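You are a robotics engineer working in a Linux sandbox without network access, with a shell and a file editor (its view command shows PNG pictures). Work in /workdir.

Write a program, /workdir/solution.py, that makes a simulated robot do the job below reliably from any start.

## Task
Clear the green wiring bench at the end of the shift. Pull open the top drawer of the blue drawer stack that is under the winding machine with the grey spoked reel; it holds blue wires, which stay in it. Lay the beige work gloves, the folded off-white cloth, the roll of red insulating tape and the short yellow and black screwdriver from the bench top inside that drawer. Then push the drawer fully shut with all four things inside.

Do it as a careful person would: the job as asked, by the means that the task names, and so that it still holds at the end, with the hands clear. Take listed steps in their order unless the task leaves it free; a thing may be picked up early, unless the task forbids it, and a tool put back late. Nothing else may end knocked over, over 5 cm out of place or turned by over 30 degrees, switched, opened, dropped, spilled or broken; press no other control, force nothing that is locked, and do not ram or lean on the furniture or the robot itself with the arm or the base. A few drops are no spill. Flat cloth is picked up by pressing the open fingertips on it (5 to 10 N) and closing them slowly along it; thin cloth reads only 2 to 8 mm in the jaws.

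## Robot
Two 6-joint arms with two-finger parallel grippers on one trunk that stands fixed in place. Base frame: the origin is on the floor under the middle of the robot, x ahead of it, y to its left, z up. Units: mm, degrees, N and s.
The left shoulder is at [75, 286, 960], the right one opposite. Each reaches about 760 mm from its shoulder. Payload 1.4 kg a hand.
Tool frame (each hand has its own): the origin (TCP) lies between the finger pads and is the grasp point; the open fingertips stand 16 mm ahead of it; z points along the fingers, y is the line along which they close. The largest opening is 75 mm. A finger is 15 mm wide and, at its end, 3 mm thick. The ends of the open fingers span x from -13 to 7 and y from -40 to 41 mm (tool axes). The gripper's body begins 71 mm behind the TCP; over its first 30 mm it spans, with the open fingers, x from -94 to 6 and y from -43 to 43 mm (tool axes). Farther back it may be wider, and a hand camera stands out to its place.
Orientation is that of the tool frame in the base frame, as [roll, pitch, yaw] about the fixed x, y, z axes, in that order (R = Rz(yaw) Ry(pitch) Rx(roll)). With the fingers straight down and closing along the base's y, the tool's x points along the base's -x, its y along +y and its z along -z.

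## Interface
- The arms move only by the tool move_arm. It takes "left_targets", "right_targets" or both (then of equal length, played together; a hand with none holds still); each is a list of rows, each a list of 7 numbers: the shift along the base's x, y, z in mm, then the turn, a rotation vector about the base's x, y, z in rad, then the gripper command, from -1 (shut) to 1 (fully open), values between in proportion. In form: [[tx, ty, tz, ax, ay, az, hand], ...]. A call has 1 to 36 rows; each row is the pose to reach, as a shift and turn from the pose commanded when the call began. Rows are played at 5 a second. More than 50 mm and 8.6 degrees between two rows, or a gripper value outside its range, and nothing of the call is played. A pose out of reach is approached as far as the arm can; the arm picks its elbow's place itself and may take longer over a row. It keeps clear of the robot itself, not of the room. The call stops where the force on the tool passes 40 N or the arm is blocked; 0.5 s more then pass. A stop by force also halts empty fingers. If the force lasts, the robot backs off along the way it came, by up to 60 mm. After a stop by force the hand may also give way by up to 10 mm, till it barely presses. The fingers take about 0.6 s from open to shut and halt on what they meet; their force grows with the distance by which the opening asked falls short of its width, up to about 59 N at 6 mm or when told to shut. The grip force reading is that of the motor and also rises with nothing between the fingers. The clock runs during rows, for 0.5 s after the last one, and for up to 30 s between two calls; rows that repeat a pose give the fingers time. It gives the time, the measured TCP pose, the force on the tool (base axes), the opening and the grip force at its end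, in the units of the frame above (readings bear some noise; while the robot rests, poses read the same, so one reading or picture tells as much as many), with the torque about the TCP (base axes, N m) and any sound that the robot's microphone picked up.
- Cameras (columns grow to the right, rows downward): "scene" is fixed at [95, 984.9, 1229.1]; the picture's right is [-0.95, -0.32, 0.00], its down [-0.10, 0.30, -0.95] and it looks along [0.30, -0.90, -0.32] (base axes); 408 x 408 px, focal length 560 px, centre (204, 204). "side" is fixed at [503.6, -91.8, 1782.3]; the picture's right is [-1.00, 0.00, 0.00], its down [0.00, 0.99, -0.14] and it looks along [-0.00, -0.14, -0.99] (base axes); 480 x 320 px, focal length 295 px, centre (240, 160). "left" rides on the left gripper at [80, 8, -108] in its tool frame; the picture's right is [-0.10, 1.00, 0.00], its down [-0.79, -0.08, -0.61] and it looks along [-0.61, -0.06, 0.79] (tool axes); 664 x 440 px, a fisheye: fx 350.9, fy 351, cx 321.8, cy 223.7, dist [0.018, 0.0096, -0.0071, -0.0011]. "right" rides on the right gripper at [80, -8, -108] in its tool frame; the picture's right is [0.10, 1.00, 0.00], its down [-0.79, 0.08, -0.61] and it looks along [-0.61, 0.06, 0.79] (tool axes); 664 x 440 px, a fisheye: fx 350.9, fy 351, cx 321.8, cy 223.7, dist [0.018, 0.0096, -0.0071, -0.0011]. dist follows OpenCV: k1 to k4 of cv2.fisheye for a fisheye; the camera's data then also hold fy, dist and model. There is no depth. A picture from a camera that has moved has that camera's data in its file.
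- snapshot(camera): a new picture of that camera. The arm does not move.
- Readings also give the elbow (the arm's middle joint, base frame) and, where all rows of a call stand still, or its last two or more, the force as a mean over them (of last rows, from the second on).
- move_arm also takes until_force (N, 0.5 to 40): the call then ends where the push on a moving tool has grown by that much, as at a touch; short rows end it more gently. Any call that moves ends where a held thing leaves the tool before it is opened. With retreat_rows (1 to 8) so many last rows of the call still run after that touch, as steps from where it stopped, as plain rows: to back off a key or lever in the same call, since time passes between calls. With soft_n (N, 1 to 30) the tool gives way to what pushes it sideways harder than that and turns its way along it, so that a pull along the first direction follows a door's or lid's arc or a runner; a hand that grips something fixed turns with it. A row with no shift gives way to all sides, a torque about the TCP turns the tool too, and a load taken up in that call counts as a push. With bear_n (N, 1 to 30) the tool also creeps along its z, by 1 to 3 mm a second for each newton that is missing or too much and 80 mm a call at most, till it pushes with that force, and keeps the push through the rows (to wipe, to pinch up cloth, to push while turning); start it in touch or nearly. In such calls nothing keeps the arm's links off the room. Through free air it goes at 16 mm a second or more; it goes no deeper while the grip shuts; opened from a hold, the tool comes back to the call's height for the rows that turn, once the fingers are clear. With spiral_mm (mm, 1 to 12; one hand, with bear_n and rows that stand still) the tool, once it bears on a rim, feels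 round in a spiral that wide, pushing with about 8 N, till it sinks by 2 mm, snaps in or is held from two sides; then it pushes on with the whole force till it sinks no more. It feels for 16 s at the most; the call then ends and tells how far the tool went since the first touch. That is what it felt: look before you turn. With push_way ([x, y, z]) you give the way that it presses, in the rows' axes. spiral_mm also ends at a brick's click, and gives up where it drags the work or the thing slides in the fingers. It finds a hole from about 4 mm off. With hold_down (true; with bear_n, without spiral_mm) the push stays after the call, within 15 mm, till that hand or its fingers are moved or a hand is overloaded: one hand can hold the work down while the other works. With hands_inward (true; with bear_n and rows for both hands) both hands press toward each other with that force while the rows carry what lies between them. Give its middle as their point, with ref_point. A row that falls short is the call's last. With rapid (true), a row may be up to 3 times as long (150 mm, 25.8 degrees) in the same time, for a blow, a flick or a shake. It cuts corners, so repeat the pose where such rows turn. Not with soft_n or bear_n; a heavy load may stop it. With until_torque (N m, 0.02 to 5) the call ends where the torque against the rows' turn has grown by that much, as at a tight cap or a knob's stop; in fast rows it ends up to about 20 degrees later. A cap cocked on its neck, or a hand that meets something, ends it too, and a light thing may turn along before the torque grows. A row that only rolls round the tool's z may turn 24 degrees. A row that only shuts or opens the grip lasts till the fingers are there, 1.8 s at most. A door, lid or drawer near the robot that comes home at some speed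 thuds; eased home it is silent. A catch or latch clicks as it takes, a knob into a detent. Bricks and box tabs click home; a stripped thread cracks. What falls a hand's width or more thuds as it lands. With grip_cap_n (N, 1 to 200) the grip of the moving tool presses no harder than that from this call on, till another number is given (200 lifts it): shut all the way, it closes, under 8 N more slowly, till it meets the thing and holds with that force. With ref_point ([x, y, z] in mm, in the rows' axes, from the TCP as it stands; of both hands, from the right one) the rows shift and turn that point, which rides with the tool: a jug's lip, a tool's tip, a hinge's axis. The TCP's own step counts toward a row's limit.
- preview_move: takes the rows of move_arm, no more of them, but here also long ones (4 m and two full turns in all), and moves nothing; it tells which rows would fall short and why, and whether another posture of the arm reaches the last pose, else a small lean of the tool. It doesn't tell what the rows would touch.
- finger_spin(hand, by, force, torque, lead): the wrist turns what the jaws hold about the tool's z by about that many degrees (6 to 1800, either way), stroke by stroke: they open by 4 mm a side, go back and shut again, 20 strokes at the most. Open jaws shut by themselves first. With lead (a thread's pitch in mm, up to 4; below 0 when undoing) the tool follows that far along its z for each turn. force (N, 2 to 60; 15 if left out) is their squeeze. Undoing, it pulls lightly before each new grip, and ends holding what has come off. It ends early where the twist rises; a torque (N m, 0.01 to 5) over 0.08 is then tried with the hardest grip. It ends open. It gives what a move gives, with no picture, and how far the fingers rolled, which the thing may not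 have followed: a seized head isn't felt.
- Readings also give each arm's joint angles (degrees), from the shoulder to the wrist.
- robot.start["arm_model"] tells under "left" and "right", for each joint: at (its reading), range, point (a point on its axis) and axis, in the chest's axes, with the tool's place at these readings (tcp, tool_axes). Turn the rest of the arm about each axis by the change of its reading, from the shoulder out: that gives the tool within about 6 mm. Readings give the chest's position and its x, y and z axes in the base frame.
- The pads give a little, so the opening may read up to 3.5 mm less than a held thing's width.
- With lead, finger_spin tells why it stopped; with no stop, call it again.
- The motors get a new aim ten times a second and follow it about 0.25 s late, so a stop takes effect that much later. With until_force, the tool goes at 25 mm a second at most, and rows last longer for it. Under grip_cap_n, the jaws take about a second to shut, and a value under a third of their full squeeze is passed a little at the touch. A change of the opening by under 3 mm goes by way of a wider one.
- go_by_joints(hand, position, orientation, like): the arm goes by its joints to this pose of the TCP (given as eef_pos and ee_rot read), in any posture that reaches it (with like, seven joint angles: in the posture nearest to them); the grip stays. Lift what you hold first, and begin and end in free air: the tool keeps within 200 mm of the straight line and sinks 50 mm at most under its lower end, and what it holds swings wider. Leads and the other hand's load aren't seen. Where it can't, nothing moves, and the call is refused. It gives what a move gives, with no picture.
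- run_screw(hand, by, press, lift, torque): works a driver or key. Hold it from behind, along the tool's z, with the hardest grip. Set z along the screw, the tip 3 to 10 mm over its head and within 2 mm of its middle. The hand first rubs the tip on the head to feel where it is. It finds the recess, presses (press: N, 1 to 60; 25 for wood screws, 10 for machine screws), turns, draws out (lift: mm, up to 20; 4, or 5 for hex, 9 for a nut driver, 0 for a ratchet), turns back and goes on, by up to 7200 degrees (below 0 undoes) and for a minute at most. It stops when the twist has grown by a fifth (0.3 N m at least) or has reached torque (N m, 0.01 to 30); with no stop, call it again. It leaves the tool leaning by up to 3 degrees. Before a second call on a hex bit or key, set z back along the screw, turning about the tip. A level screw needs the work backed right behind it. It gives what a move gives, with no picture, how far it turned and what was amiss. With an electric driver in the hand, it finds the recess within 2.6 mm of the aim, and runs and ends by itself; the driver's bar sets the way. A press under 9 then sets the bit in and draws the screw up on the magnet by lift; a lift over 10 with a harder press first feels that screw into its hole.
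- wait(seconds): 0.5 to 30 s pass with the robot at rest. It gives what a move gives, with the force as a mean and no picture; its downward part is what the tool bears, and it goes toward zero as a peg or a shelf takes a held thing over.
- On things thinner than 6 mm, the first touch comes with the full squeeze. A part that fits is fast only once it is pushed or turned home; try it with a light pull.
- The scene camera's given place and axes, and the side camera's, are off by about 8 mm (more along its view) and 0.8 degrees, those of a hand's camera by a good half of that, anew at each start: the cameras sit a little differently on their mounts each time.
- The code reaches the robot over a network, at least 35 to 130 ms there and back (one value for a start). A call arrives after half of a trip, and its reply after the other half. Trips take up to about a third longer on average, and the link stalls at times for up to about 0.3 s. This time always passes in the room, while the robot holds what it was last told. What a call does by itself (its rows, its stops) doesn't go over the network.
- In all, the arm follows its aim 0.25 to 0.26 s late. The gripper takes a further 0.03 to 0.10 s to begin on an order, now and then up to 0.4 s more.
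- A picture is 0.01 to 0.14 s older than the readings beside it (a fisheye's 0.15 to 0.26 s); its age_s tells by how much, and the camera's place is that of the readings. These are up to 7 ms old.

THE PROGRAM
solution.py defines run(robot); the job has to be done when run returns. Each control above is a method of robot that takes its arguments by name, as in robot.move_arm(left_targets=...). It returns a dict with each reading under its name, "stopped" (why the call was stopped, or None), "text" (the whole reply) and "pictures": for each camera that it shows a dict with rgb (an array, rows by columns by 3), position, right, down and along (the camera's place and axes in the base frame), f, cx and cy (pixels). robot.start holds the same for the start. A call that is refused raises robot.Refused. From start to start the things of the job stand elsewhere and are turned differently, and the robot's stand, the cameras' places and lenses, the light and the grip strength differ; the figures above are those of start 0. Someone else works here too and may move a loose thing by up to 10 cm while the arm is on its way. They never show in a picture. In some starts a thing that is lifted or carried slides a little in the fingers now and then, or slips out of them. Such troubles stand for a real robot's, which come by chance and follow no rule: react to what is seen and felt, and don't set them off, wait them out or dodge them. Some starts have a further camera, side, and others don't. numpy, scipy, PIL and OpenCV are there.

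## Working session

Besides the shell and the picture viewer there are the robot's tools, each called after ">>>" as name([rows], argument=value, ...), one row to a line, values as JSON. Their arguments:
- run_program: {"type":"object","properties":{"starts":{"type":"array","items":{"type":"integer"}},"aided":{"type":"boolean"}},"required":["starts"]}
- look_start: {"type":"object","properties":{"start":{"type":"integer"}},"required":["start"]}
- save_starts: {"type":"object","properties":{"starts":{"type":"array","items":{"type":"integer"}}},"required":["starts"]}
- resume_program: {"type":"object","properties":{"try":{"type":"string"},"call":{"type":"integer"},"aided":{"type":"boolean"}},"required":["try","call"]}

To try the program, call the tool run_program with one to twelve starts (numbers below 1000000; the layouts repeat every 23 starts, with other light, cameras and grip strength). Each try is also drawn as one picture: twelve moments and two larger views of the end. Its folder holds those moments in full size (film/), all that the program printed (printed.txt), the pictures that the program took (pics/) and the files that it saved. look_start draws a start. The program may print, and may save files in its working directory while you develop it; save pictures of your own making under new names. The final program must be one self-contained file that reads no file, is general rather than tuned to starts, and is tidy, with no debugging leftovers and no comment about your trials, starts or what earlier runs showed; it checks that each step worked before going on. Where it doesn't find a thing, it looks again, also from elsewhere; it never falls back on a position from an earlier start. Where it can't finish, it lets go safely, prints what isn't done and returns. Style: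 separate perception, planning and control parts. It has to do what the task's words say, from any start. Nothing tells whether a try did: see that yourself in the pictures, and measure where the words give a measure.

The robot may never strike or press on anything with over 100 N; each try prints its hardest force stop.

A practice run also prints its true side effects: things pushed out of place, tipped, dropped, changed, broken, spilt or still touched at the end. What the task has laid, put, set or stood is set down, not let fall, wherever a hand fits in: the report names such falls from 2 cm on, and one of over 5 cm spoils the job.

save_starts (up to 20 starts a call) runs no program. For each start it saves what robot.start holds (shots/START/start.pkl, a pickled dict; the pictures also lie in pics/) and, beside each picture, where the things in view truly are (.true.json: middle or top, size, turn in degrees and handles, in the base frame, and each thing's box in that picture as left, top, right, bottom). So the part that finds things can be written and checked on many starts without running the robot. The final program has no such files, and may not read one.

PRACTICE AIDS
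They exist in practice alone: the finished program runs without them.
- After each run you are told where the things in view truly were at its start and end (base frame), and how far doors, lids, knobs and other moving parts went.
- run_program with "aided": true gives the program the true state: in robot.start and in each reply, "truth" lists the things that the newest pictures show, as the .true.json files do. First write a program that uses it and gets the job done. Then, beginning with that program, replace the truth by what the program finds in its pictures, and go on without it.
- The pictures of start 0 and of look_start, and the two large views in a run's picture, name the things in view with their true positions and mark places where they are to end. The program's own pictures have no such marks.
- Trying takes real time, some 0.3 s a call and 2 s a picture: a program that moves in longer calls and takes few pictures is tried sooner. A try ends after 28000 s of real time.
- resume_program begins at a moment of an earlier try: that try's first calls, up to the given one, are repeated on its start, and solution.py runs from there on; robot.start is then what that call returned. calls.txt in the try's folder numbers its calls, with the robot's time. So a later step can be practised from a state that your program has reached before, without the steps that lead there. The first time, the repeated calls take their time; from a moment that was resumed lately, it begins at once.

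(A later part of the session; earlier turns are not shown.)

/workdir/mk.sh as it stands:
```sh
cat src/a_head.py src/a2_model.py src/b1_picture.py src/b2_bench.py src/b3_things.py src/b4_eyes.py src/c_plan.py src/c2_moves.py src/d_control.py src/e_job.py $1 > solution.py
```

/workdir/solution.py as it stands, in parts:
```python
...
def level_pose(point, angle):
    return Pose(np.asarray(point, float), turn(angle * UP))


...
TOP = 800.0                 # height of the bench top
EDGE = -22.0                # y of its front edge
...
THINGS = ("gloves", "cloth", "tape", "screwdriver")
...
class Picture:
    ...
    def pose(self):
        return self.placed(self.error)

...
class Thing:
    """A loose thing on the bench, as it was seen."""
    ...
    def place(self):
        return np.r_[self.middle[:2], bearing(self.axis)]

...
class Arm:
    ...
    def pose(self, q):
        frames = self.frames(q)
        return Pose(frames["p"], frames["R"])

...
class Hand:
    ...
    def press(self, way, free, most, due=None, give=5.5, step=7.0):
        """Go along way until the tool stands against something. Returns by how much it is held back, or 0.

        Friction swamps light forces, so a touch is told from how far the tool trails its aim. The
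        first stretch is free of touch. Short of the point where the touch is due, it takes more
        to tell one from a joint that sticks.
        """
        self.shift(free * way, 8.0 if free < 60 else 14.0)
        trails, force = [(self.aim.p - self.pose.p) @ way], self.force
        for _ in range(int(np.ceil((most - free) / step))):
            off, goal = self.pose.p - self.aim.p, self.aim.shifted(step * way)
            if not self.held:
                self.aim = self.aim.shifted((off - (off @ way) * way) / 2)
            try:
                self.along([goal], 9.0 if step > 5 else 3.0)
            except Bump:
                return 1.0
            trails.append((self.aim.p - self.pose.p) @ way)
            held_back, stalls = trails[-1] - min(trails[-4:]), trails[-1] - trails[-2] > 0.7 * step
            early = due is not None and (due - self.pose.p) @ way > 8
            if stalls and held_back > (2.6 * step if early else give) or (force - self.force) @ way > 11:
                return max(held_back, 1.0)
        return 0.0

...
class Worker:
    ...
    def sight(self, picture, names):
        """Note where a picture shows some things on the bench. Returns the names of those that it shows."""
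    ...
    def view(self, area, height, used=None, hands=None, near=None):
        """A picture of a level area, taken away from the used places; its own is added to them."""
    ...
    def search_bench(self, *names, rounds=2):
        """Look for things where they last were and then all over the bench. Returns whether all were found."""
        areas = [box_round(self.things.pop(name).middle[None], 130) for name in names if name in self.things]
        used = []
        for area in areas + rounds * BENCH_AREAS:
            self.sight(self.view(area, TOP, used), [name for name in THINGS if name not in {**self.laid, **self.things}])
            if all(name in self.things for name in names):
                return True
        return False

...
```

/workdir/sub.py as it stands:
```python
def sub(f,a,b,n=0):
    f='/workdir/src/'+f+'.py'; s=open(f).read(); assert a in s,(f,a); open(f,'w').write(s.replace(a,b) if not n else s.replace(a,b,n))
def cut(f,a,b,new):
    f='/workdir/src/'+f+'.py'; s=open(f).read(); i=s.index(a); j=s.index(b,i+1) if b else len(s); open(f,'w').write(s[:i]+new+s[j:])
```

```bash
cd /workdir; cat src/b3_things.py src/c_plan.py
```

```text
# =============================================================================
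# Perception: the loose things
# =============================================================================

GRID = 4.0                              # mm between the points of a view from above
WORK_AREA = (-760, 250, -560, EDGE)
GOOD_MATCH = 0.71
LEAST_DENSITY = {"gloves": 0.1, "cloth": 0.25, "tape": 0.15, "screwdriver": 0.008}
TELLTALES = {"gloves": ("beige", 3000), "cloth": ("cream", 2500), "tape": ("red", 500),     # colour, square mm
             "screwdriver": ("yellow", 90), "wires": ("violet", 1500)}


@dataclass
class Shape:
    """How a thing looks that lies on level ground, with its origin on the ground under its middle.

    Each part is a material, whether it is there (1) or not (-1), and points with their normals.
    The first part's material is the one that gives the thing away.
    """
    corners: np.ndarray
    height: float
    symmetry: float         # the least turn that leaves it alike
    parts: list


@dataclass
class Thing:
    """A loose thing on the bench, as it was seen."""
    pose: Pose
    shape: Shape

    @property
    def middle(self):
        return self.pose.p

    @property
    def axis(self):
        return self.pose.R[:, 0]

    @property
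    def place(self):
        return np.r_[self.middle[:2], bearing(self.axis)]

    @property
    def outline(self):
        return self.pose.out(self.shape.corners)

    @property
    def box(self):
        return *box_round(self.outline)[:4], TOP, TOP + self.shape.height

    def shifted(self, shift):
        return Thing(self.pose.shifted(shift), self.shape)

    def follow(self, earlier, pose):
        """A pose that was meant for an earlier sight of the thing, moved along with it."""
        spin = wrap(bearing(self.axis) - bearing(earlier.axis), min(self.shape.symmetry, np.pi) or 1e-9)
        return level_pose(self.middle, spin) @ pose.shifted(-earlier.middle)


def polygon(*corners):
    """A closed level line through some corners, anticlockwise."""
    return np.array([(x, y, 0) for x, y in corners + corners[:1]], float)


def rim(line, step):
    """Points along a closed level line, and its outward normals."""
    points = trace(line, 0.0, step)
    return points, np.cross(unit(trace(line, 0.1, step) - points), UP)


def slab(line, height, step):
    """Points and normals on the top and the sides of an upright prism."""
    low, high = line.min(0), line.max(0)
    spots = np.stack(grid(*(np.linspace(a + 3, b - 3, int((b - a) / step) + 1) for a, b in zip(low[:2], high[:2]))), -1)
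    spots = spots[[cv2.pointPolygonTest(line[:, :2].astype(np.float32), tuple(spot), False) > 0 for spot in spots]]
    points, normals = rim(line, step)
    return (np.vstack([np.c_[spots, np.full(len(spots), height)], points - 2 * normals + height / 2 * UP]),
            np.vstack([np.tile(UP, (len(spots), 1)), normals + 0.2 * UP]))


def surroundings(line, height, step, gap):
    """Points just outside an upright prism: on the ground if seen from their side, else level with its top."""
    points, normals = rim(line, step)
    points = points + gap * normals
    return np.vstack([points, points + height * UP]), np.vstack([normals, -normals]) + 0.3 * UP


def turned_part(*profile):
    """Points and normals on a body of revolution that lies along x; the profile gives x, radius and slope."""
    x, radius, slope = (np.repeat(column, 9)[:, None] for column in np.array(profile, float).T)
    radial = np.tile(heading(degrees(-30, 210, 30))[:, [2, 0, 1]], (len(profile), 1))
    return x * ALONG + radius * radial + 16.5 * UP, unit(radial - slope * ALONG)


def tape_shape():
    circle = heading(degrees(0, 360, 20))
    up = np.tile(UP, (len(circle), 1))
    red = (np.vstack([22 * circle + 19 * UP, 29 * circle + 19 * UP, 31 * circle + 3 * UP, 31 * circle + 11 * UP]),
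           np.vstack([up, up, circle, circle]))
    return Shape(31 * circle[:-1], 19, 0, [("red", 1, *red), ("red", -1, *surroundings(31 * circle, 19, 10, 3))])


def screwdriver_shape():
    """Its origin is under the middle of the handle."""
    line = polygon((-25, -17), (27, -17), (70, -3), (70, 3), (27, 17), (-25, 17))
    butt = turned_part((-24, 6, 4), (-21, 12, 1.2), (-17, 16, 0.5))
    collar = turned_part((20, 13, 0), (24, 13, 0), (27, 9, -5))
    grip = turned_part((-11, 17, 0), (-3, 17, 0), (5, 16.5, -0.1), (13, 14.5, -0.3))
    shaft = np.arange(34, 68, 3)[:, None] * ALONG + 15 * UP
    return Shape(line[:-1], 33, 2 * np.pi, [("yellow", 1, *np.hstack([butt, collar])), ("grey", 1, *grip),
                                            ("grey", 1, shaft, np.tile(UP, (len(shaft), 1))),
                                            ("ground", 1, *surroundings(line, 25, 8, 5))])


def gloves_shape():
    """The fingers point along x; the upper glove's thumb is on the side of y."""
    hand = polygon((-54, -63), (95, -63), (119, 8), (108, 50), (58, 52), (52, 70), (30, 72), (-10, 54), (-48, 54))
    cuff = polygon((-133, -70), (-56, -63), (-50, 54), (-127, 68))
    line = np.vstack([cuff[:1], hand[1:-1], cuff[3:]])
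    return Shape(line[:-1], 26, 2 * np.pi, [("beige", 1, *slab(hand, 19, 14)), ("white", 1, *slab(cuff, 15, 20)),
                                            ("beige", -1, *surroundings(hand, 19, 12, 5))])


def cloth_shape(length, width):
    line = polygon((-1, -1), (1, -1), (1, 1), (-1, 1)) * [length / 2, width / 2, 0]
    return Shape(line[:-1], 14, np.pi / 2 if length == width else np.pi,
                 [("white", 1, *slab(line, 6, 12)), ("pale", -1, *surroundings(line, 8, 12, 5))])


SHAPES = {"gloves": [gloves_shape()], "tape": [tape_shape()], "screwdriver": [screwdriver_shape()],
          "cloth": [cloth_shape(*size) for size in ((130, 130), (130, 80), (90, 90), (190, 130), (255, 130))]}


def top_view(picture, material, area, height, solids):
    """A grid of points on a level area, and where the picture shows a material on them."""
    points = level_grid(area, height, GRID)
    shown = picture.look_up(material, points) > 0.5
    shown &= unit(picture.pose.p - points)[..., 2] > 0.3
    shown[shown] = ~hidden(points[shown], picture.pose.p, solids)
    return points, shown


def likeness(picture, shape, places, solids=()):
    """For each place (x, y, turn) and each part of a shape that lies there on the bench:
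    how much of it the picture shows, and how much of it looks right."""
    axes = turn(places[:, 2:] * UP)
    origins = np.c_[places[:, :2], np.full(len(places), TOP)][:, None]
    shown, right = [], []
    for material, sign, points, normals in shape.parts:
        points = points @ np.swapaxes(axes, 1, 2) + origins
        weights = ((unit(picture.pose.p - origins) @ axes)[:, 0] @ normals.T).clip(1e-6)
        values = picture.look_up(material, points)
        weights *= (np.isfinite(values) & ~hidden(points, picture.pose.p, solids)) / weights.sum(1, keepdims=True)
        shown.append(weights.sum(1))
        right.append(np.nansum(weights * (values if sign > 0 else 1 - values), 1))
    return np.array(shown).T, np.array(right).T


def settle_shape(picture, shape, places):
    """The place near one of some places where a shape fits the picture best and lies on the bench."""
    size = np.linalg.norm(shape.corners, axis=1).max()
    around = np.stack(grid(*[(-1, 0, 1)] * 3), -1) * [0.15 * size, 0.15 * size, 0.3 * (shape.symmetry > 0)]
    for keep, scale in ((8, 0.5), (5, 0.3), (3, 0.2), (1, 0.12), (1, 0.07), (1, 0.04), (1, 0)):
        shown, right = likeness(picture, shape, places)
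        front = places[:, 1] + np.max(turn(places[:, 2:] * UP)[:, 1] @ shape.corners.T, 1)
        places = places[np.argsort(np.sum(0.5 * shown - right, 1) + ramp(front - EDGE, 50, 90))[:keep]]
        places = np.unique((places[:, None] + scale * around).reshape(-1, 3), axis=0)
    return places[0]


def fit_thing(picture, shape, places, solids):
    """A thing of a shape near one of some places, how much it looks like one, and how much of it shows."""
    place = settle_shape(picture, shape, places)
    shown, right = (values[0] for values in likeness(picture, shape, place[None], solids))
    matches = (right + 0.03) / (shown + 0.06)
    return (Thing(level_pose([*place[:2], TOP], place[2]), shape), (place[1] < EDGE) * (matches.mean() + matches[0]) / 2,
            min(shown[0], shown.mean(), shown.min() + 0.45))


def find_thing(picture, name, solids):
    """A thing that the picture shows well, anywhere on the bench, or None. Its usual shape is tried first."""
    for shape, least_shown in zip(SHAPES[name], itertools.chain([0.8], itertools.repeat(0.96))):
        points, mask = top_view(picture, shape.parts[0][0], WORK_AREA, TOP + shape.height / 2, solids)
        size = np.linalg.norm(shape.corners, axis=1).max()
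        density = ndimage.gaussian_filter(mask.astype(float), size / 3 / GRID)
        peaks = (density == ndimage.maximum_filter(density, int(size / GRID))) & (density > LEAST_DENSITY[name])
        offsets, turns = np.linspace(-0.6, 0.6, 9) * size, np.arange(0, shape.symmetry + 0.01, 0.3)
        fits = [fit_thing(picture, shape, np.stack(grid(x + offsets, y + offsets, some), -1), solids)
                for x, y, _ in points[peaks][np.argsort(-density[peaks])][:3]
                for some in np.array_split(turns, len(turns) // 7 + 1)]
        thing, match, shown = max(fits, key=lambda fit: fit[1], default=(None, 0, 0))
        if match > GOOD_MATCH:
            return thing if shown > least_shown else None
    return None


def track_thing(picture, thing, solids):
    """A thing where the picture shows it, at least in part, close to where it was seen before; or None."""
    turns = (-0.25, 0, 0.25) if thing.shape.symmetry else [0]
    places = np.stack(grid(np.arange(-18, 19, 6), np.arange(-18, 19, 6), turns), -1) + thing.place
    seen, match, shown = fit_thing(picture, thing.shape, places, solids)
    return seen if match > GOOD_MATCH and shown > 0.42 else None


def still_there(picture, gloves):
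    """Whether a picture from the side agrees that the gloves have not been moved along the bench."""
    eye, (material, _, points, _) = picture.pose.p, gloves.shape.parts[0]
    angles, offsets = degrees(-156, -24, 1), np.arange(-110, 111, 10)
    line = eye * [1, 1, 0] + heading(angles) * ((gloves.middle[1] + 30 - eye[1]) / np.sin(angles))[:, None]
    shown = picture.look_up(material, line + (TOP + np.arange(8, 35, 3))[:, None, None] * UP).max(0)
    spans = bearing(gloves.pose.out(points) + offsets[:, None, None] * ALONG - eye)
    covered = (angles > spans.min(1, keepdims=True)) & (angles < spans.max(1, keepdims=True))
    scores = covered @ np.nan_to_num(2 * shown - 1)
    return scores[np.abs(offsets) <= 20].max() > scores.max() - 5


def open_floor(drawn, margin=0.0):
    """The part of the drawer's floor that is not under the bench, as a tall box."""
    return INSIDE[0] + margin, INSIDE[1] - margin, EDGE + margin, INSIDE[3] + drawn - margin, 0, 2 * TOP


def find_in_drawer(picture, name, drawn):
    """A box round what has the colour of a thing in the drawer, or None if there is too little of it."""
    material, least_area = TELLTALES[name]
    area = np.add(open_floor(drawn, 12)[:4], (0, 0, -50, 0))
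    points, mask = top_view(picture, material, area, FLOOR + 12, bench_solids(drawn))
    if mask.sum() * GRID ** 2 < least_area:
        return None
    return box_round(np.percentile(points[mask], (3, 97), axis=0), 8)


# =============================================================================
# Planning: the arms and the room
# =============================================================================

class Arm:
    """Closed-form kinematics of one arm in the bench frame, for many postures at once.

    A posture holds: the heading of the arm's plane, the slope of the upper arm,
    the bends of elbow and wrist, the wrist's swing out of the plane, the roll.
    """

    def __init__(self, start, side, base):
        model = start["arm_model"][side]
        chest = base @ Pose(np.array(start["chest position"]), np.array(start["chest axes"]).T)
        moving = [i for i, axis in enumerate(model["axis"]) if np.any(axis)]
        points = chest.out(np.array(model["point"])[moving])
        axes = unit(np.array(model["axis"])[moving] @ chest.R.T)
        tool = chest @ Pose(np.array(model["tcp"]), np.array(model["tool_axes"]).T)
        centre = points[5] + axes[5] * ((points[4] - points[5]) @ axes[5])
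        self.ahead = bearing(base.R[:, 0])
        self.foot = np.array([*points[0][:2], points[1][2]])
        self.offset = np.linalg.norm(points[1] - self.foot)
        self.links = np.linalg.norm(np.diff([*points[1:4], centre], axis=0), axis=1)
        self.centre = tool.into(centre)
        self.zeros = np.zeros(6)    # by how much the joints stand beyond their readings
        now = self.posture(tool)
        frames = self.frames(now)
        own_axes = [UP, -frames["across"], frames["across"], frames["across"], frames["swing"], tool.R[:, 2]]
        signs = np.sign(np.sum(axes * own_axes, axis=1))
        play = np.array(model["range"])[moving] - np.array(model["at"])[moving, None]
        self.limits = np.sort(now[:, None] + np.radians(play) * signs[:, None], axis=1)

    def frames(self, q):
        """Joint points and tool pose of postures q."""
        q = np.asarray(q, float)
        out = heading(q[..., 0] + self.ahead)
        across = np.cross(UP, out)
        slopes = q[..., 1:2] - np.cumsum(np.concatenate([0 * q[..., :1], q[..., 2:4]], -1), -1)
        ways = np.cos(slopes)[..., None] * out[..., None, :] + np.sin(slopes)[..., None] * UP
        shoulder = self.foot + self.offset * out
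        chain = shoulder[..., None, :] + np.cumsum(ways * self.links[:, None], -2)
        swing = np.cross(ways[..., 2, :], across)
        z = np.cos(q[..., 4:5]) * ways[..., 2, :] + np.sin(q[..., 4:5]) * across
        x = -np.cos(q[..., 5:]) * swing - np.sin(q[..., 5:]) * np.cross(z, swing)
        R = np.stack([x, np.cross(z, x), z], -1)
        return dict(shoulder=shoulder, elbow=chain[..., 0, :], wrist=chain[..., 1, :], centre=chain[..., 2, :],
                    across=across, swing=swing, p=chain[..., 2, :] - R @ self.centre, R=R)

    def pose(self, q):
        frames = self.frames(q)
        return Pose(frames["p"], frames["R"])

    def postures(self, p, R):
        """Postures for tool poses, and the spare reach (below 0: too far)."""
        centre = p + R @ self.centre - self.foot
        out = heading(bearing(centre))
        across = np.cross(UP, out)
        x, z = np.broadcast_to(R[..., 0], centre.shape), np.broadcast_to(R[..., 2], centre.shape)
        sideways = np.clip(np.sum(z * across, -1), -1, 1)
        way = unit(z - sideways[..., None] * across)
        wrist = centre - self.links[2] * way - self.offset * out
        r, h = np.sum(wrist * out, -1), wrist[..., 2]
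        upper, fore = self.links[:2]
        bend = np.arccos(np.clip((r * r + h * h - upper ** 2 - fore ** 2) / (2 * upper * fore), -1, 1))
        slope = np.arctan2(h, r) + np.arctan2(fore * np.sin(bend), upper + fore * np.cos(bend))
        pitch = wrap(slope - bend - np.arctan2(way[..., 2], np.sum(way * out, -1)))
        swing = np.cross(way, across)
        roll = np.arctan2(-np.sum(x * np.cross(z, swing), -1), -np.sum(x * swing, -1))
        q = np.stack([wrap(bearing(centre) - self.ahead), slope, bend, pitch, np.arcsin(sideways), roll], -1)
        return q, upper + fore - np.hypot(r, h) * (1 + self.zeros[2] * np.tan(bend / 2) / 2)

    def posture(self, pose):
        return self.postures(pose.p, pose.R)[0]

    def jacobian(self, pose):
        """How the tool turns and shifts with each joint, at a pose."""
        f = self.frames(self.posture(pose) + 1e-4 * np.eye(7, 6, -1))
        return np.hstack([turn_vector(f["R"][1:] @ f["R"][0].T), f["p"][1:] - f["p"][0]]).T / 1e-4

    def joint_room(self, q):
        """The least angle to a joint's end; the straight elbow does not count as one."""
        q = q - self.zeros
        room = np.minimum(q - self.limits[:, 0], self.limits[:, 1] - q)
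        room[..., 2] = self.limits[2, 1] - q[..., 2]
        room[..., 3::2] *= np.cos(q[..., 4:5])      # with the wrist swung far, these two turn much for little
        return room.min(-1)

    def distance(self, points):
        """Level distance from the arm's first axis."""
        return np.linalg.norm((points - self.foot)[..., :2], axis=-1)

    def balls(self, q, opening=FULL_OPENING, load=NO_LOAD):
        """Balls (x, y, z, radius) that cover the arm, what hangs in the hand, and the hand."""
        f = self.frames(q)
        rise = np.cross(unit(f["wrist"] - f["elbow"]), f["across"])
        parts = [(f["shoulder"] + k * (f["elbow"] - f["shoulder"]), 48) for k in (0.5, 0.75, 1)]
        parts += [(f["elbow"] + k * (f["wrist"] - f["elbow"]) + 45 * (1 - k) ** 0.5 * rise, 42)
                  for k in (0.15, 0.4, 0.6, 0.8, 1)]
        parts += [(f["centre"], 42), (f["centre"] + 40 * f["swing"], 38)]
        parts += [(f["p"] + ball[:3], ball[3]) for ball in load]
        parts += [(f["p"] + f["R"] @ ball[:3], ball[3]) for ball in hand_balls(opening)]
        return np.stack([np.concatenate([c, np.full_like(c[..., :1], r)], -1) for c, r in parts], -2)


def hand_balls(opening):
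    """Balls in the tool frame that cover gripper and camera; the six of the fingers' ends come last."""
    body = [(x, y, -84, 14) for x in (-82, -44, -6) for y in (-31, 0, 31)]
    body += [(-44, 0, -120, 38), (88, 0, -116, 22), (50, 0, -118, 12), (15, 0, -120, 12)]
    finger = [(-70, 12, -68, 11), (-40, 14, -60, 14), (-8, 14, -60, 14), (-22, 9, -38, 12),
              (-4, 9, -32, 10), (-4, 5, -10, 8), (-2, 2, 12, 4)]
    return np.array(body + [(x, side * (opening / 2 + y), z, r) for x, y, z, r in finger for side in (-1, 1)], float)


def signed_distance(beyond):
    return np.linalg.norm(np.maximum(beyond, 0), axis=-1) + np.minimum(beyond.max(-1), 0)


def box_distance(points, box):
    return signed_distance(np.maximum(np.array(box[0::2]) - points, points - np.array(box[1::2])))


def reel_distance(points, reel):
    x, z, radius, back, front = reel
    return signed_distance(np.stack([np.hypot(points[..., 0] - x, points[..., 2] - z) - radius,
                                     np.maximum(back - points[..., 1], points[..., 1] - front)], -1))


@dataclass
class Room:
    """What an arm has to keep clear of."""
    base: Pose                  # the robot's base frame
    drawn: float                # how far the drawer is out; may be one value for each posture
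    drawer: list                # boxes round its parts when it is shut
    things: list                # boxes round the loose things
    other_arm: np.ndarray       # balls

    def gaps(self, balls):
        """For each ball, the gap to the nearest obstacle."""
        points = balls[..., :3]
        in_drawer = points - np.asarray(self.drawn)[..., None, None] * OUT
        in_base = self.base.into(points)
        gaps = [box_distance(points, box) for box in FURNITURE + MACHINES + self.things]
        gaps += [reel_distance(points, reel) for reel in REELS]
        gaps += [box_distance(in_drawer, box) for box in self.drawer]
        gaps += [box_distance(in_base, box) for box in TRUNK]
        gaps += [np.linalg.norm(points - ball[:3], axis=-1) - ball[3] for ball in self.other_arm]
        return np.min(gaps, 0) - balls[..., 3]

    def clearance(self, arm, q, opening, load=NO_LOAD, tips_back=np.zeros(3)):
        """For each posture, the least gap to the room and from the hand to its own upper arm.

        Fingers that are meant to touch are judged as if they stood tips_back away.
        """
        balls = arm.balls(q, opening, load)
        balls[..., -6:, :3] += tips_back
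        upper, hand = balls[..., :3, None, :], balls[..., None, 10:, :]
        own = np.linalg.norm(upper[..., :3] - hand[..., :3], axis=-1) - upper[..., 3] - hand[..., 3]
        gaps = self.gaps(balls)
        gaps[..., -6:] *= 2             # the fingertips' place is known best
        gaps[..., :10] -= 5             # that of the arm's links least
        return np.minimum(gaps.min(-1), own.min((-1, -2)) + 15)


def travel(a, b):
    return np.linalg.norm((b - a) * JOINT_WEIGHTS, axis=-1)


def between(a, b, step=15.0):
    return np.linspace(a, b, int(travel(a, b) / step) + 2)


def find_route(room, arm, start, goal, opening, load, margin=35.0):
    """Postures that lead from start to goal through free air, or None."""
    ends = np.array([start, goal])
    end_gaps = room.clearance(arm, ends, opening, load)

    def free(q):
        near_ends = end_gaps - 3 + 0.1 * travel(q[:, None], ends)
        return room.clearance(arm, q, opening, load) >= np.minimum(margin, near_ends.min(1))

    def linked(a, b):
        return free(between(a, b)).all()

    if linked(start, goal):
        return [start, goal]
    raised = [arm.posture(arm.pose(q).shifted(height * UP)) for height in (80, 160, 240) for q in ends]
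    rng = np.random.default_rng(0)
    for spread in (50, 100, 200, 320):
        nodes = start + rng.random((240, 1)) * (goal - start)
        nodes = nodes + rng.normal(size=nodes.shape) * spread / JOINT_WEIGHTS * [1, 1, 1, 0.6, 0.25, 0.3]
        nodes = np.vstack([raised, nodes])
        nodes = nodes[(arm.joint_room(nodes) > 0.1) & (nodes[:, 2] > 0.35)]
        nodes = nodes[free(nodes)]
        nodes = nodes[np.argsort(travel(start, nodes) + travel(nodes, goal))][:40]
        firsts, lasts = [], []
        for node in nodes:
            from_start, to_goal = linked(start, node), linked(node, goal)
            if from_start and to_goal:
                return [start, node, goal]
            firsts += [node] * int(from_start)
            lasts += [node] * int(to_goal)
        pairs = sorted(itertools.product(firsts, lasts),
                       key=lambda n: travel(start, n[0]) + travel(*n) + travel(n[1], goal))
        for first, last in pairs[:40]:
            if linked(first, last):
                return [start, first, last, goal]
    return find_route(room, arm, start, goal, opening, load, margin - 12) if margin > 20 else None
```

```bash
cd /workdir; grep -n "shut_drawer" -A24 runs/022_start98/log.txt | cut -c1-200 | tail -30; cat sm.sh; cat lg.sh
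```

```text
271:-- shut_drawer #206
272-    plan_drawer 1.3 s55 [-49.  49. 721.  90.] [-28.  18.  79. -38.  -1. -83.]
273-    plan_drawer 1.3 s55 [-49.  49. 721.  90.] [-28.  18.  79. -38.  -1. -83.]
274-    plan_drawer 4.6 s50 [-74.  31. 723.  90.] [ 36.  24.  82. -30. -26. -48.]
275-  #207 342s r n29 d=[-554.7  -40.4   76.3] p=[-723.6   24.2  997.4] F=[ 0.7 -0.  -1.3] o=75.0 g=0 
276-  #208 346s l n16 d=[ -50.6 -372.2 -215. ] p=[-44.6 384.9 788.2] F=[-0.  -0.1  4.6] o=75.0 g=0 
277-  #209 347s l n2 d=[0. 0. 0.] p=[-45.7 384.2 788.3] F=[0.8 0.4 2.6] o=49.1 g=0 
278-  look 26 #210 l at [-47. 386. 796.] fits [184 135] d [-0.2 -0.2  0.3] [ 1.5 -4.1  5.3] sum [-0.9 -4.8 -3.2] [-1.5  1.7  7.6] drawn 368.8 373.5
279-  #211 349s l n6 d=[  1.3   6.4 -71.2] p=[-45.9 390.6 718.7] F=[-1.6  0.3  4.6] o=49.1 g=0 
280-  #212 350s l n1 d=[ 1.3  0.2 -1.5] p=[-44.1 388.7 718.1] F=[ 1.8 -0.3  4.2] o=49.1 g=0 
281-  look 27 #213 l at [-47. 390. 727.] fits [ 76 185] d [ 0.3 -0.1  0.4] [-2.4  0.2 -4. ] sum [-0.6 -5.  -2.9] [-3.2  0.9  9. ] drawn 366.4 373.5
282-  #214 351s l n3 d=[  6.4 -10.4 -11.5] p=[-37.2 379.2 706.1] F=[0.2 1.8 3.4] o=49.1 g=0 
283-  #215 353s l n3 d=[  5.3 -12.  -18.1] p=[-32.7 367.5 688.5] F=[1.1 0.6 2. ] o=49.1 g=0 
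284-  #216 356s l n5 d=[0. 0. 0.] p=[-31.5 365.7 688.7] F=[0.3 0.5 2.2] o=11.7 g=32 
285-    grip handle 11.7
286-  #217 362s l n25 d=[   1.3 -333.8   -3.7] p=[-28.   34.  687.2] F=[-0.2  6.3  2.4] o=11.4 g=31 
287-  #218 362s l n2 d=[-0.  -9.7  0.1] p=[-28.   25.8 686.7] F=[-4.5 12.2  8.7] o=11.4 g=31 
288-  #219 364s l n2 d=[-0.  -2.9  0. ] p=[-28.   22.1 687.1] F=[-2.5  9.4  5.4] o=11.4 g=31 
289-  #220 364s l n2 d=[-0.  -2.9  0. ] p=[-28.2  18.8 687.3] F=[-1.3  9.5  6.3] o=11.2 g=31 
290-  #221 365s l n2 d=[-0.  -2.9  0. ] p=[-28.3  15.9 687.1] F=[-2.1  9.2  5.2] o=11.2 g=30 
291-  #222 366s l n2 d=[-0.  -2.9  0. ] p=[-28.   13.8 687.1] F=[-2.1  9.8  5.8] o=11.4 g=31 
292-  #223 367s l n2 d=[-0.  -2.9  0. ] p=[-28.2  10.2 687.3] F=[-2.3  9.3  5.2] o=11.2 g=32 
293-  #224 368s l n2 d=[-0.  -2.9  0. ] p=[-28.1   6.4 687.1] F=[-3.  11.   6.3] o=11.2 g=30 
294-  #225 369s l n2 d=[-0.  -2.9  0. ] p=[-28.    4.  687.2] F=[-2.5  8.3  5.7] o=11.2 g=32 
295-  #226 370s l n2 d=[-0.  -2.9  0. ] p=[-28.1   0.8 687.2] F=[-1.5 10.6  7.1] o=11.2 g=31 
# sm.sh RUNPREFIX: set-downs and troubles
for d in runs/$1*; do echo "$d $(grep -h -A40 'plan_set_down' $d/log.txt | grep 'plan_set_down\|laid [ts]\|  press' | sed 's/aim.*//; s/laid \(.\).*true/\1/; s/plan_set_down/|/; s/\] \[.*//; s/press [0-9.]*/p/' | grep -v 'p .* 8[0-9][0-9]\.' | tr -d '\n' | sed 's/  */ /g; s/\. / /g; s/\.[0-9]\([] ]\)/\1/g')" | cut -c6-230; done
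# lg.sh RUN [from,to] [all]
d=runs/$1; f=$d/log.txt; [ -f $f ] || f=$d/printed.txt
if [ -n "$3" ]; then cat -n $f; else cat -n $f | grep -v "^ *[0-9]*.  #"; fi | awk -v r="${2:-1,99999}" 'BEGIN{split(r,a,",")} $1>=a[1]&&$1<=a[2]' | sed 's/\t/ /; s/  */ /g; s/\. / /g; s/\.\]/]/g; s/\[ /[/g' | cut -c1-${4:-170}
```

```bash
cd /workdir; tail -14 runs/022_start98/log.txt | cut -c1-220; for r in runs/022_start*; do echo $r; grep -A60 "shut_drawer" $r/log.txt | grep -B4 "press" | cut -c1-130 | sed 's/  */ /g'; done
```

```text
  #228 372s l n2 d=[-0.  -2.9  0. ] p=[-27.9  -4.2 687.4] F=[-2.  10.   6.9] o=11.2 g=31 
  #229 373s l n2 d=[-0.  -2.9  0. ] p=[-27.8  -7.3 687.5] F=[-2.5  9.8  5.2] o=11.2 g=31 
  #230 374s l n2 d=[-0.  -2.9  0. ] p=[-28.   -9.5 687.8] F=[-0.8  7.9  3.6] o=11.2 g=31 
  #231 375s l n2 d=[-0.  -2.9  0. ] p=[-27.7 -14.3 687.9] F=[-1.   6.2  2.2] o=11.2 g=31 
  #232 376s l n2 d=[-0.  -2.9  0. ] p=[-28.  -14.6 687.2] F=[-5.6 20.2  9.9] o=11.2 g=30 
! #233 377s l n2 d=[-0.  -2.9  0. ] p=[-28.  -14.6 688.1] F=[-0.  -0.3  0.9] o=11.2 g=31 stopped in row 2 (left hand): the force on the tool passed its limit at 40 N (the readings
    press 1.0 [-31.6 -19.  701.8] aim [-31.6 -19.  701.8]
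  #234 378s l n1 d=[ 0.  1. -0.] p=[-27.7 -14.4 687.8] F=[-0.3  3.7  1.8] o=11.2 g=31 
  #235 380s l n3 d=[0. 0. 0.] p=[-27.1 -14.4 687.7] F=[ 0.7 -0.1 -0.7] o=35.2 g=0 
  #236 381s l n4 d=[-14.   48.9  21.9] p=[-43.   38.2 700.2] F=[ 2.9 -6.3 -6.3] o=35.2 g=0 
  look 28 #237 l at [-49.  46. 707.] fits [412 166] d [-0.   0.1  0.3] [-1.5 10.1 -7.2] sum [-1.5 -5.1 -0.8] [-5.5  8.   7. ] drawn 1.6 0.5
  #238 388s l n31 d=[ 47.4 714.7 300.3] p=[   9.1  751.4 1005.9] F=[4.  0.7 2.8] o=35.2 g=0 
The bench is cleared and the drawer is shut.
clock 388.4 calls 238
runs/022_start104
 #219 391s l n2 d=[-0. -2.9 0. ] p=[ 8.3 -10. 691.3] F=[-3.8 11.2 6.2] o=11.6 g=26 
! #220 392s l n2 d=[-0. -2.9 0. ] p=[ 8.5 -12.5 691.4] F=[-4.9 15.1 8.2] o=11.6 g=26 heard:thud
 #221 393s l n2 d=[-0. -2.9 0. ] p=[ 8.7 -13. 691.2] F=[-6.5 19.8 10.1] o=11.6 g=26 
 #222 394s l n2 d=[-0. -2.9 0. ] p=[ 8.6 -13.5 690.7] F=[-7.5 25.1 12.6] o=11.6 g=26 
 press 5.2 [ 7.7 -16.2 698.7] aim [ 0. -25. 699.]
runs/022_start110
 #307 511s l n2 d=[-0. -3. -0.] p=[ -2.1 -11.6 689.1] F=[0.9 7.9 5.6] o=10.4 g=30 
 #308 512s l n2 d=[-0. -3. -0.] p=[ -2.1 -11.9 689.1] F=[ 1.6 11. 7.7] o=10.4 g=30 
 #309 513s l n2 d=[-0. -3. -0.] p=[ -2. -12.1 688.9] F=[ 2. 14.6 9. ] o=10.4 g=30 
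 #310 514s l n2 d=[-0. -3. -0.] p=[ -1.9 -12.6 688.6] F=[ 1.2 15.4 7.6] o=10.2 g=30 
 press 8.0 [ 1.4 -6.5 697.3] aim [ 0. -19. 699.]
runs/022_start112
! #218 352s r n2 d=[ 0. -3. -0.] p=[ 36.8 -3.2 695.9] F=[-8. 6.5 5.3] o=12.0 g=32 heard:thud
 #219 353s r n2 d=[ 0. -3. -0.] p=[ 36.8 -3.4 695.7] F=[-10.5 10.4 6.1] o=12.0 g=32 
 #220 354s r n2 d=[ 0. -3. -0.] p=[ 36.8 -3.7 695.6] F=[-10.8 10.6 7.3] o=12.0 g=32 
 #221 355s r n2 d=[ 0. -3. -0.] p=[ 36.8 -3.9 695.4] F=[-12.4 11.6 9.1] o=12.0 g=31 
 press 8.3 [ 33.9 -15. 693.3] aim [ 35. -37. 699.]
runs/022_start117
 #272 484s l n2 d=[-0. -3. -0.] p=[ -1.2 -0.4 701.5] F=[1.6 6.3 5.1] o=10.8 g=29 
! #273 485s l n2 d=[-0. -3. -0.] p=[ -1.2 -2.1 701.5] F=[0.8 8.7 6. ] o=10.8 g=28 heard:thud
 #274 486s l n2 d=[-0. -3. -0.] p=[ -0.9 -2.3 701.3] F=[ 2.4 12.6 9.7] o=10.8 g=28 
 #275 487s l n2 d=[-0. -3. -0.] p=[ -0.8 -2.4 701.2] F=[ 2.9 17.1 12.8] o=10.8 g=29 
 press 7.0 [ 6.7 -4.7 696.4] aim [ 0. -19. 699.]
runs/022_start123
 #190 331s l n2 d=[-0. -3.1 0. ] p=[ 25.5 -3.3 712.2] F=[ 1.4 10.2 5.8] o=11.4 g=30 
 #191 332s l n2 d=[-0. -3.1 0. ] p=[ 25.6 -6.4 712. ] F=[0.9 9.1 5.3] o=11.4 g=29 
! #192 332s l n2 d=[-0. -3.1 0. ] p=[ 25.9 -8.5 712.2] F=[ 1.3 15.3 9.1] o=11.4 g=29 heard:thud
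 #193 334s l n2 d=[-0. -3.1 0. ] p=[ 26. -8.8 711.9] F=[ 0.9 27.4 14.3] o=11.4 g=30 
 press 3.7 [ 36.9 -3.7 697. ] aim [ 35. -10. 699.]
runs/022_start164
 #191 343s l n2 d=[ 0.1 -3.1 -0. ] p=[ 41.4 -1.6 707.9] F=[-1.6 10.8 4.9] o=10.9 g=26 
 #192 344s l n2 d=[ 0.1 -3.1 -0. ] p=[ 41.5 -2.6 707.6] F=[-2.7 12.7 7. ] o=10.9 g=26 
 #193 345s l n2 d=[ 0.1 -3.1 -0. ] p=[ 41.5 -2.9 707.3] F=[-0.9 15. 7.5] o=11.1 g=26 
 #194 346s l n2 d=[ 0.1 -3.1 -0. ] p=[ 41.2 -3.2 706.7] F=[-1.5 19.6 11.3] o=10.9 g=27 
 press 8.0 [ 29.5 -2.9 696.8] aim [ 35. -22. 699.]
runs/022_start92
 #219 371s l n2 d=[-0. -2.9 0. ] p=[ 2.3 -7.2 689.6] F=[-1.9 10.1 7. ] o=10.8 g=28 
! #220 372s l n2 d=[-0. -2.9 0. ] p=[ 2.5 -9.2 689.6] F=[-3.5 14.8 8.3] o=10.8 g=28 heard:thud
 #221 373s l n2 d=[-0. -2.9 0. ] p=[ 2.5 -9.6 689.4] F=[-4.2 19.4 10.5] o=10.8 g=28 
 #222 374s l n2 d=[-0. -2.9 0. ] p=[ 2.4 -9.8 689.2] F=[-6.7 26.1 13.5] o=10.8 g=28 
 press 6.2 [ 4. -15.5 700.2] aim [ 0. -25. 699.]
runs/022_start98
 #230 374s l n2 d=[-0. -2.9 0. ] p=[-28. -9.5 687.8] F=[-0.8 7.9 3.6] o=11.2 g=31 
 #231 375s l n2 d=[-0. -2.9 0. ] p=[-27.7 -14.3 687.9] F=[-1. 6.2 2.2] o=11.2 g=31 
 #232 376s l n2 d=[-0. -2.9 0. ] p=[-28. -14.6 687.2] F=[-5.6 20.2 9.9] o=11.2 g=30 
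! #233 377s l n2 d=[-0. -2.9 0. ] p=[-28. -14.6 688.1] F=[-0. -0.3 0.9] o=11.2 g=31 stopped in row 2 (left hand): the force o
 press 1.0 [-31.6 -19. 701.8] aim [-31.6 -19. 701.8]
```

```bash
cd /workdir; python - <<'E'
from sub import *
sub('d_control',"trails, force = [(self.aim.p - self.pose.p) @ way], self.force","trails, pushes = [(self.aim.p - self.pose.p) @ way], [-self.force @ way]")
sub('d_control',"""            held_back, stalls = trails[-1] - min(trails[-4:]), trails[-1] - trails[-2] > 0.7 * step
""","""            pushes.append(-self.force @ way)
            held_back, stalls = trails[-1] - min(trails[-4:]), trails[-1] - trails[-2] > 0.7 * step
            harder = pushes[-1] - min(pushes[0], pushes[-2] if stalls else np.inf)
""")
sub('d_control',"or (force - self.force) @ way > 11:","or harder > 11:")
E
sh mk.sh; wc solution.py; awk 'length>120{print FILENAME": "FNR": "length}' solution.py; python -m pyflakes solution.py 2>&1 | head
python - <<'E'
import ast,re,collections
s=open('/workdir/solution.py').read()
t=ast.parse(s)
names=[]
for n in ast.walk(t):
    if isinstance(n,(ast.FunctionDef,ast.ClassDef)): names.append(n.name)
for n in t.body:
    if isinstance(n,ast.Assign):
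        for tg in n.targets:
            for x in ast.walk(tg):
                if isinstance(x,ast.Name): names.append(x.id)
    if isinstance(n,(ast.Import,ast.ImportFrom)):
        for a in n.names: names.append(a.asname or a.name)
for n in sorted(set(names)):
    if len(re.findall(r'\b'+n+r'\b',s))<2: print('unused',n)
for m in ('green','grey','white','beige','pale','ground','blue','violet','wood','red','yellow','cream','dark'): print(m,s.count('"'+m+'"'),end='; ')
E
cat src/a2_model.py | head -5; grep -n "open(\|pickle\|truth\|start [0-9]" solution.py
```

```text
 1994 12703 99771 solution.py
solution.py: 719: 121
solution.py: 1651: 121
python3.13: No module named pyflakes
unused __matmul__
unused run
green 9; grey 3; white 3; beige 4; pale 2; ground 2; blue 10; violet 2; wood 5; red 4; yellow 3; cream 2; dark 3; # =============================================================================
# The work place and the robot (boxes are x, x, y, y, z, z)
# =============================================================================

TOP = 800.0                 # height of the bench top
```

```bash
cd /workdir; python - <<'E'
from sub import *
sub('b3_things',"""    return (Thing(level_pose([*place[:2], TOP], place[2]), shape), (place[1] < EDGE) * (matches.mean() + matches[0]) / 2,
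            min(shown[0], shown.mean(), shown.min() + 0.45))""","""    thing = Thing(level_pose([*place[:2], TOP], place[2]), shape)
    match = (place[1] < EDGE) * (matches.mean() + matches[0]) / 2
    return thing, match, min(shown[0], shown.mean(), shown.min() + 0.45)""")
sub('e_job',"""            self.sight(self.view(area, TOP, used), [name for name in THINGS if name not in {**self.laid, **self.things}])
""","""            unseen = [name for name in THINGS if name not in self.laid and name not in self.things]
            self.sight(self.view(area, TOP, used), unseen)
""")
E
sh mk.sh; awk 'length>120{print FILENAME": "FNR": "length}' solution.py; python -c "import solution"; rm -rf __pycache__; cp -r src src_023; cp solution.py /tmp/final_023.py
```

```text
(no output)
```

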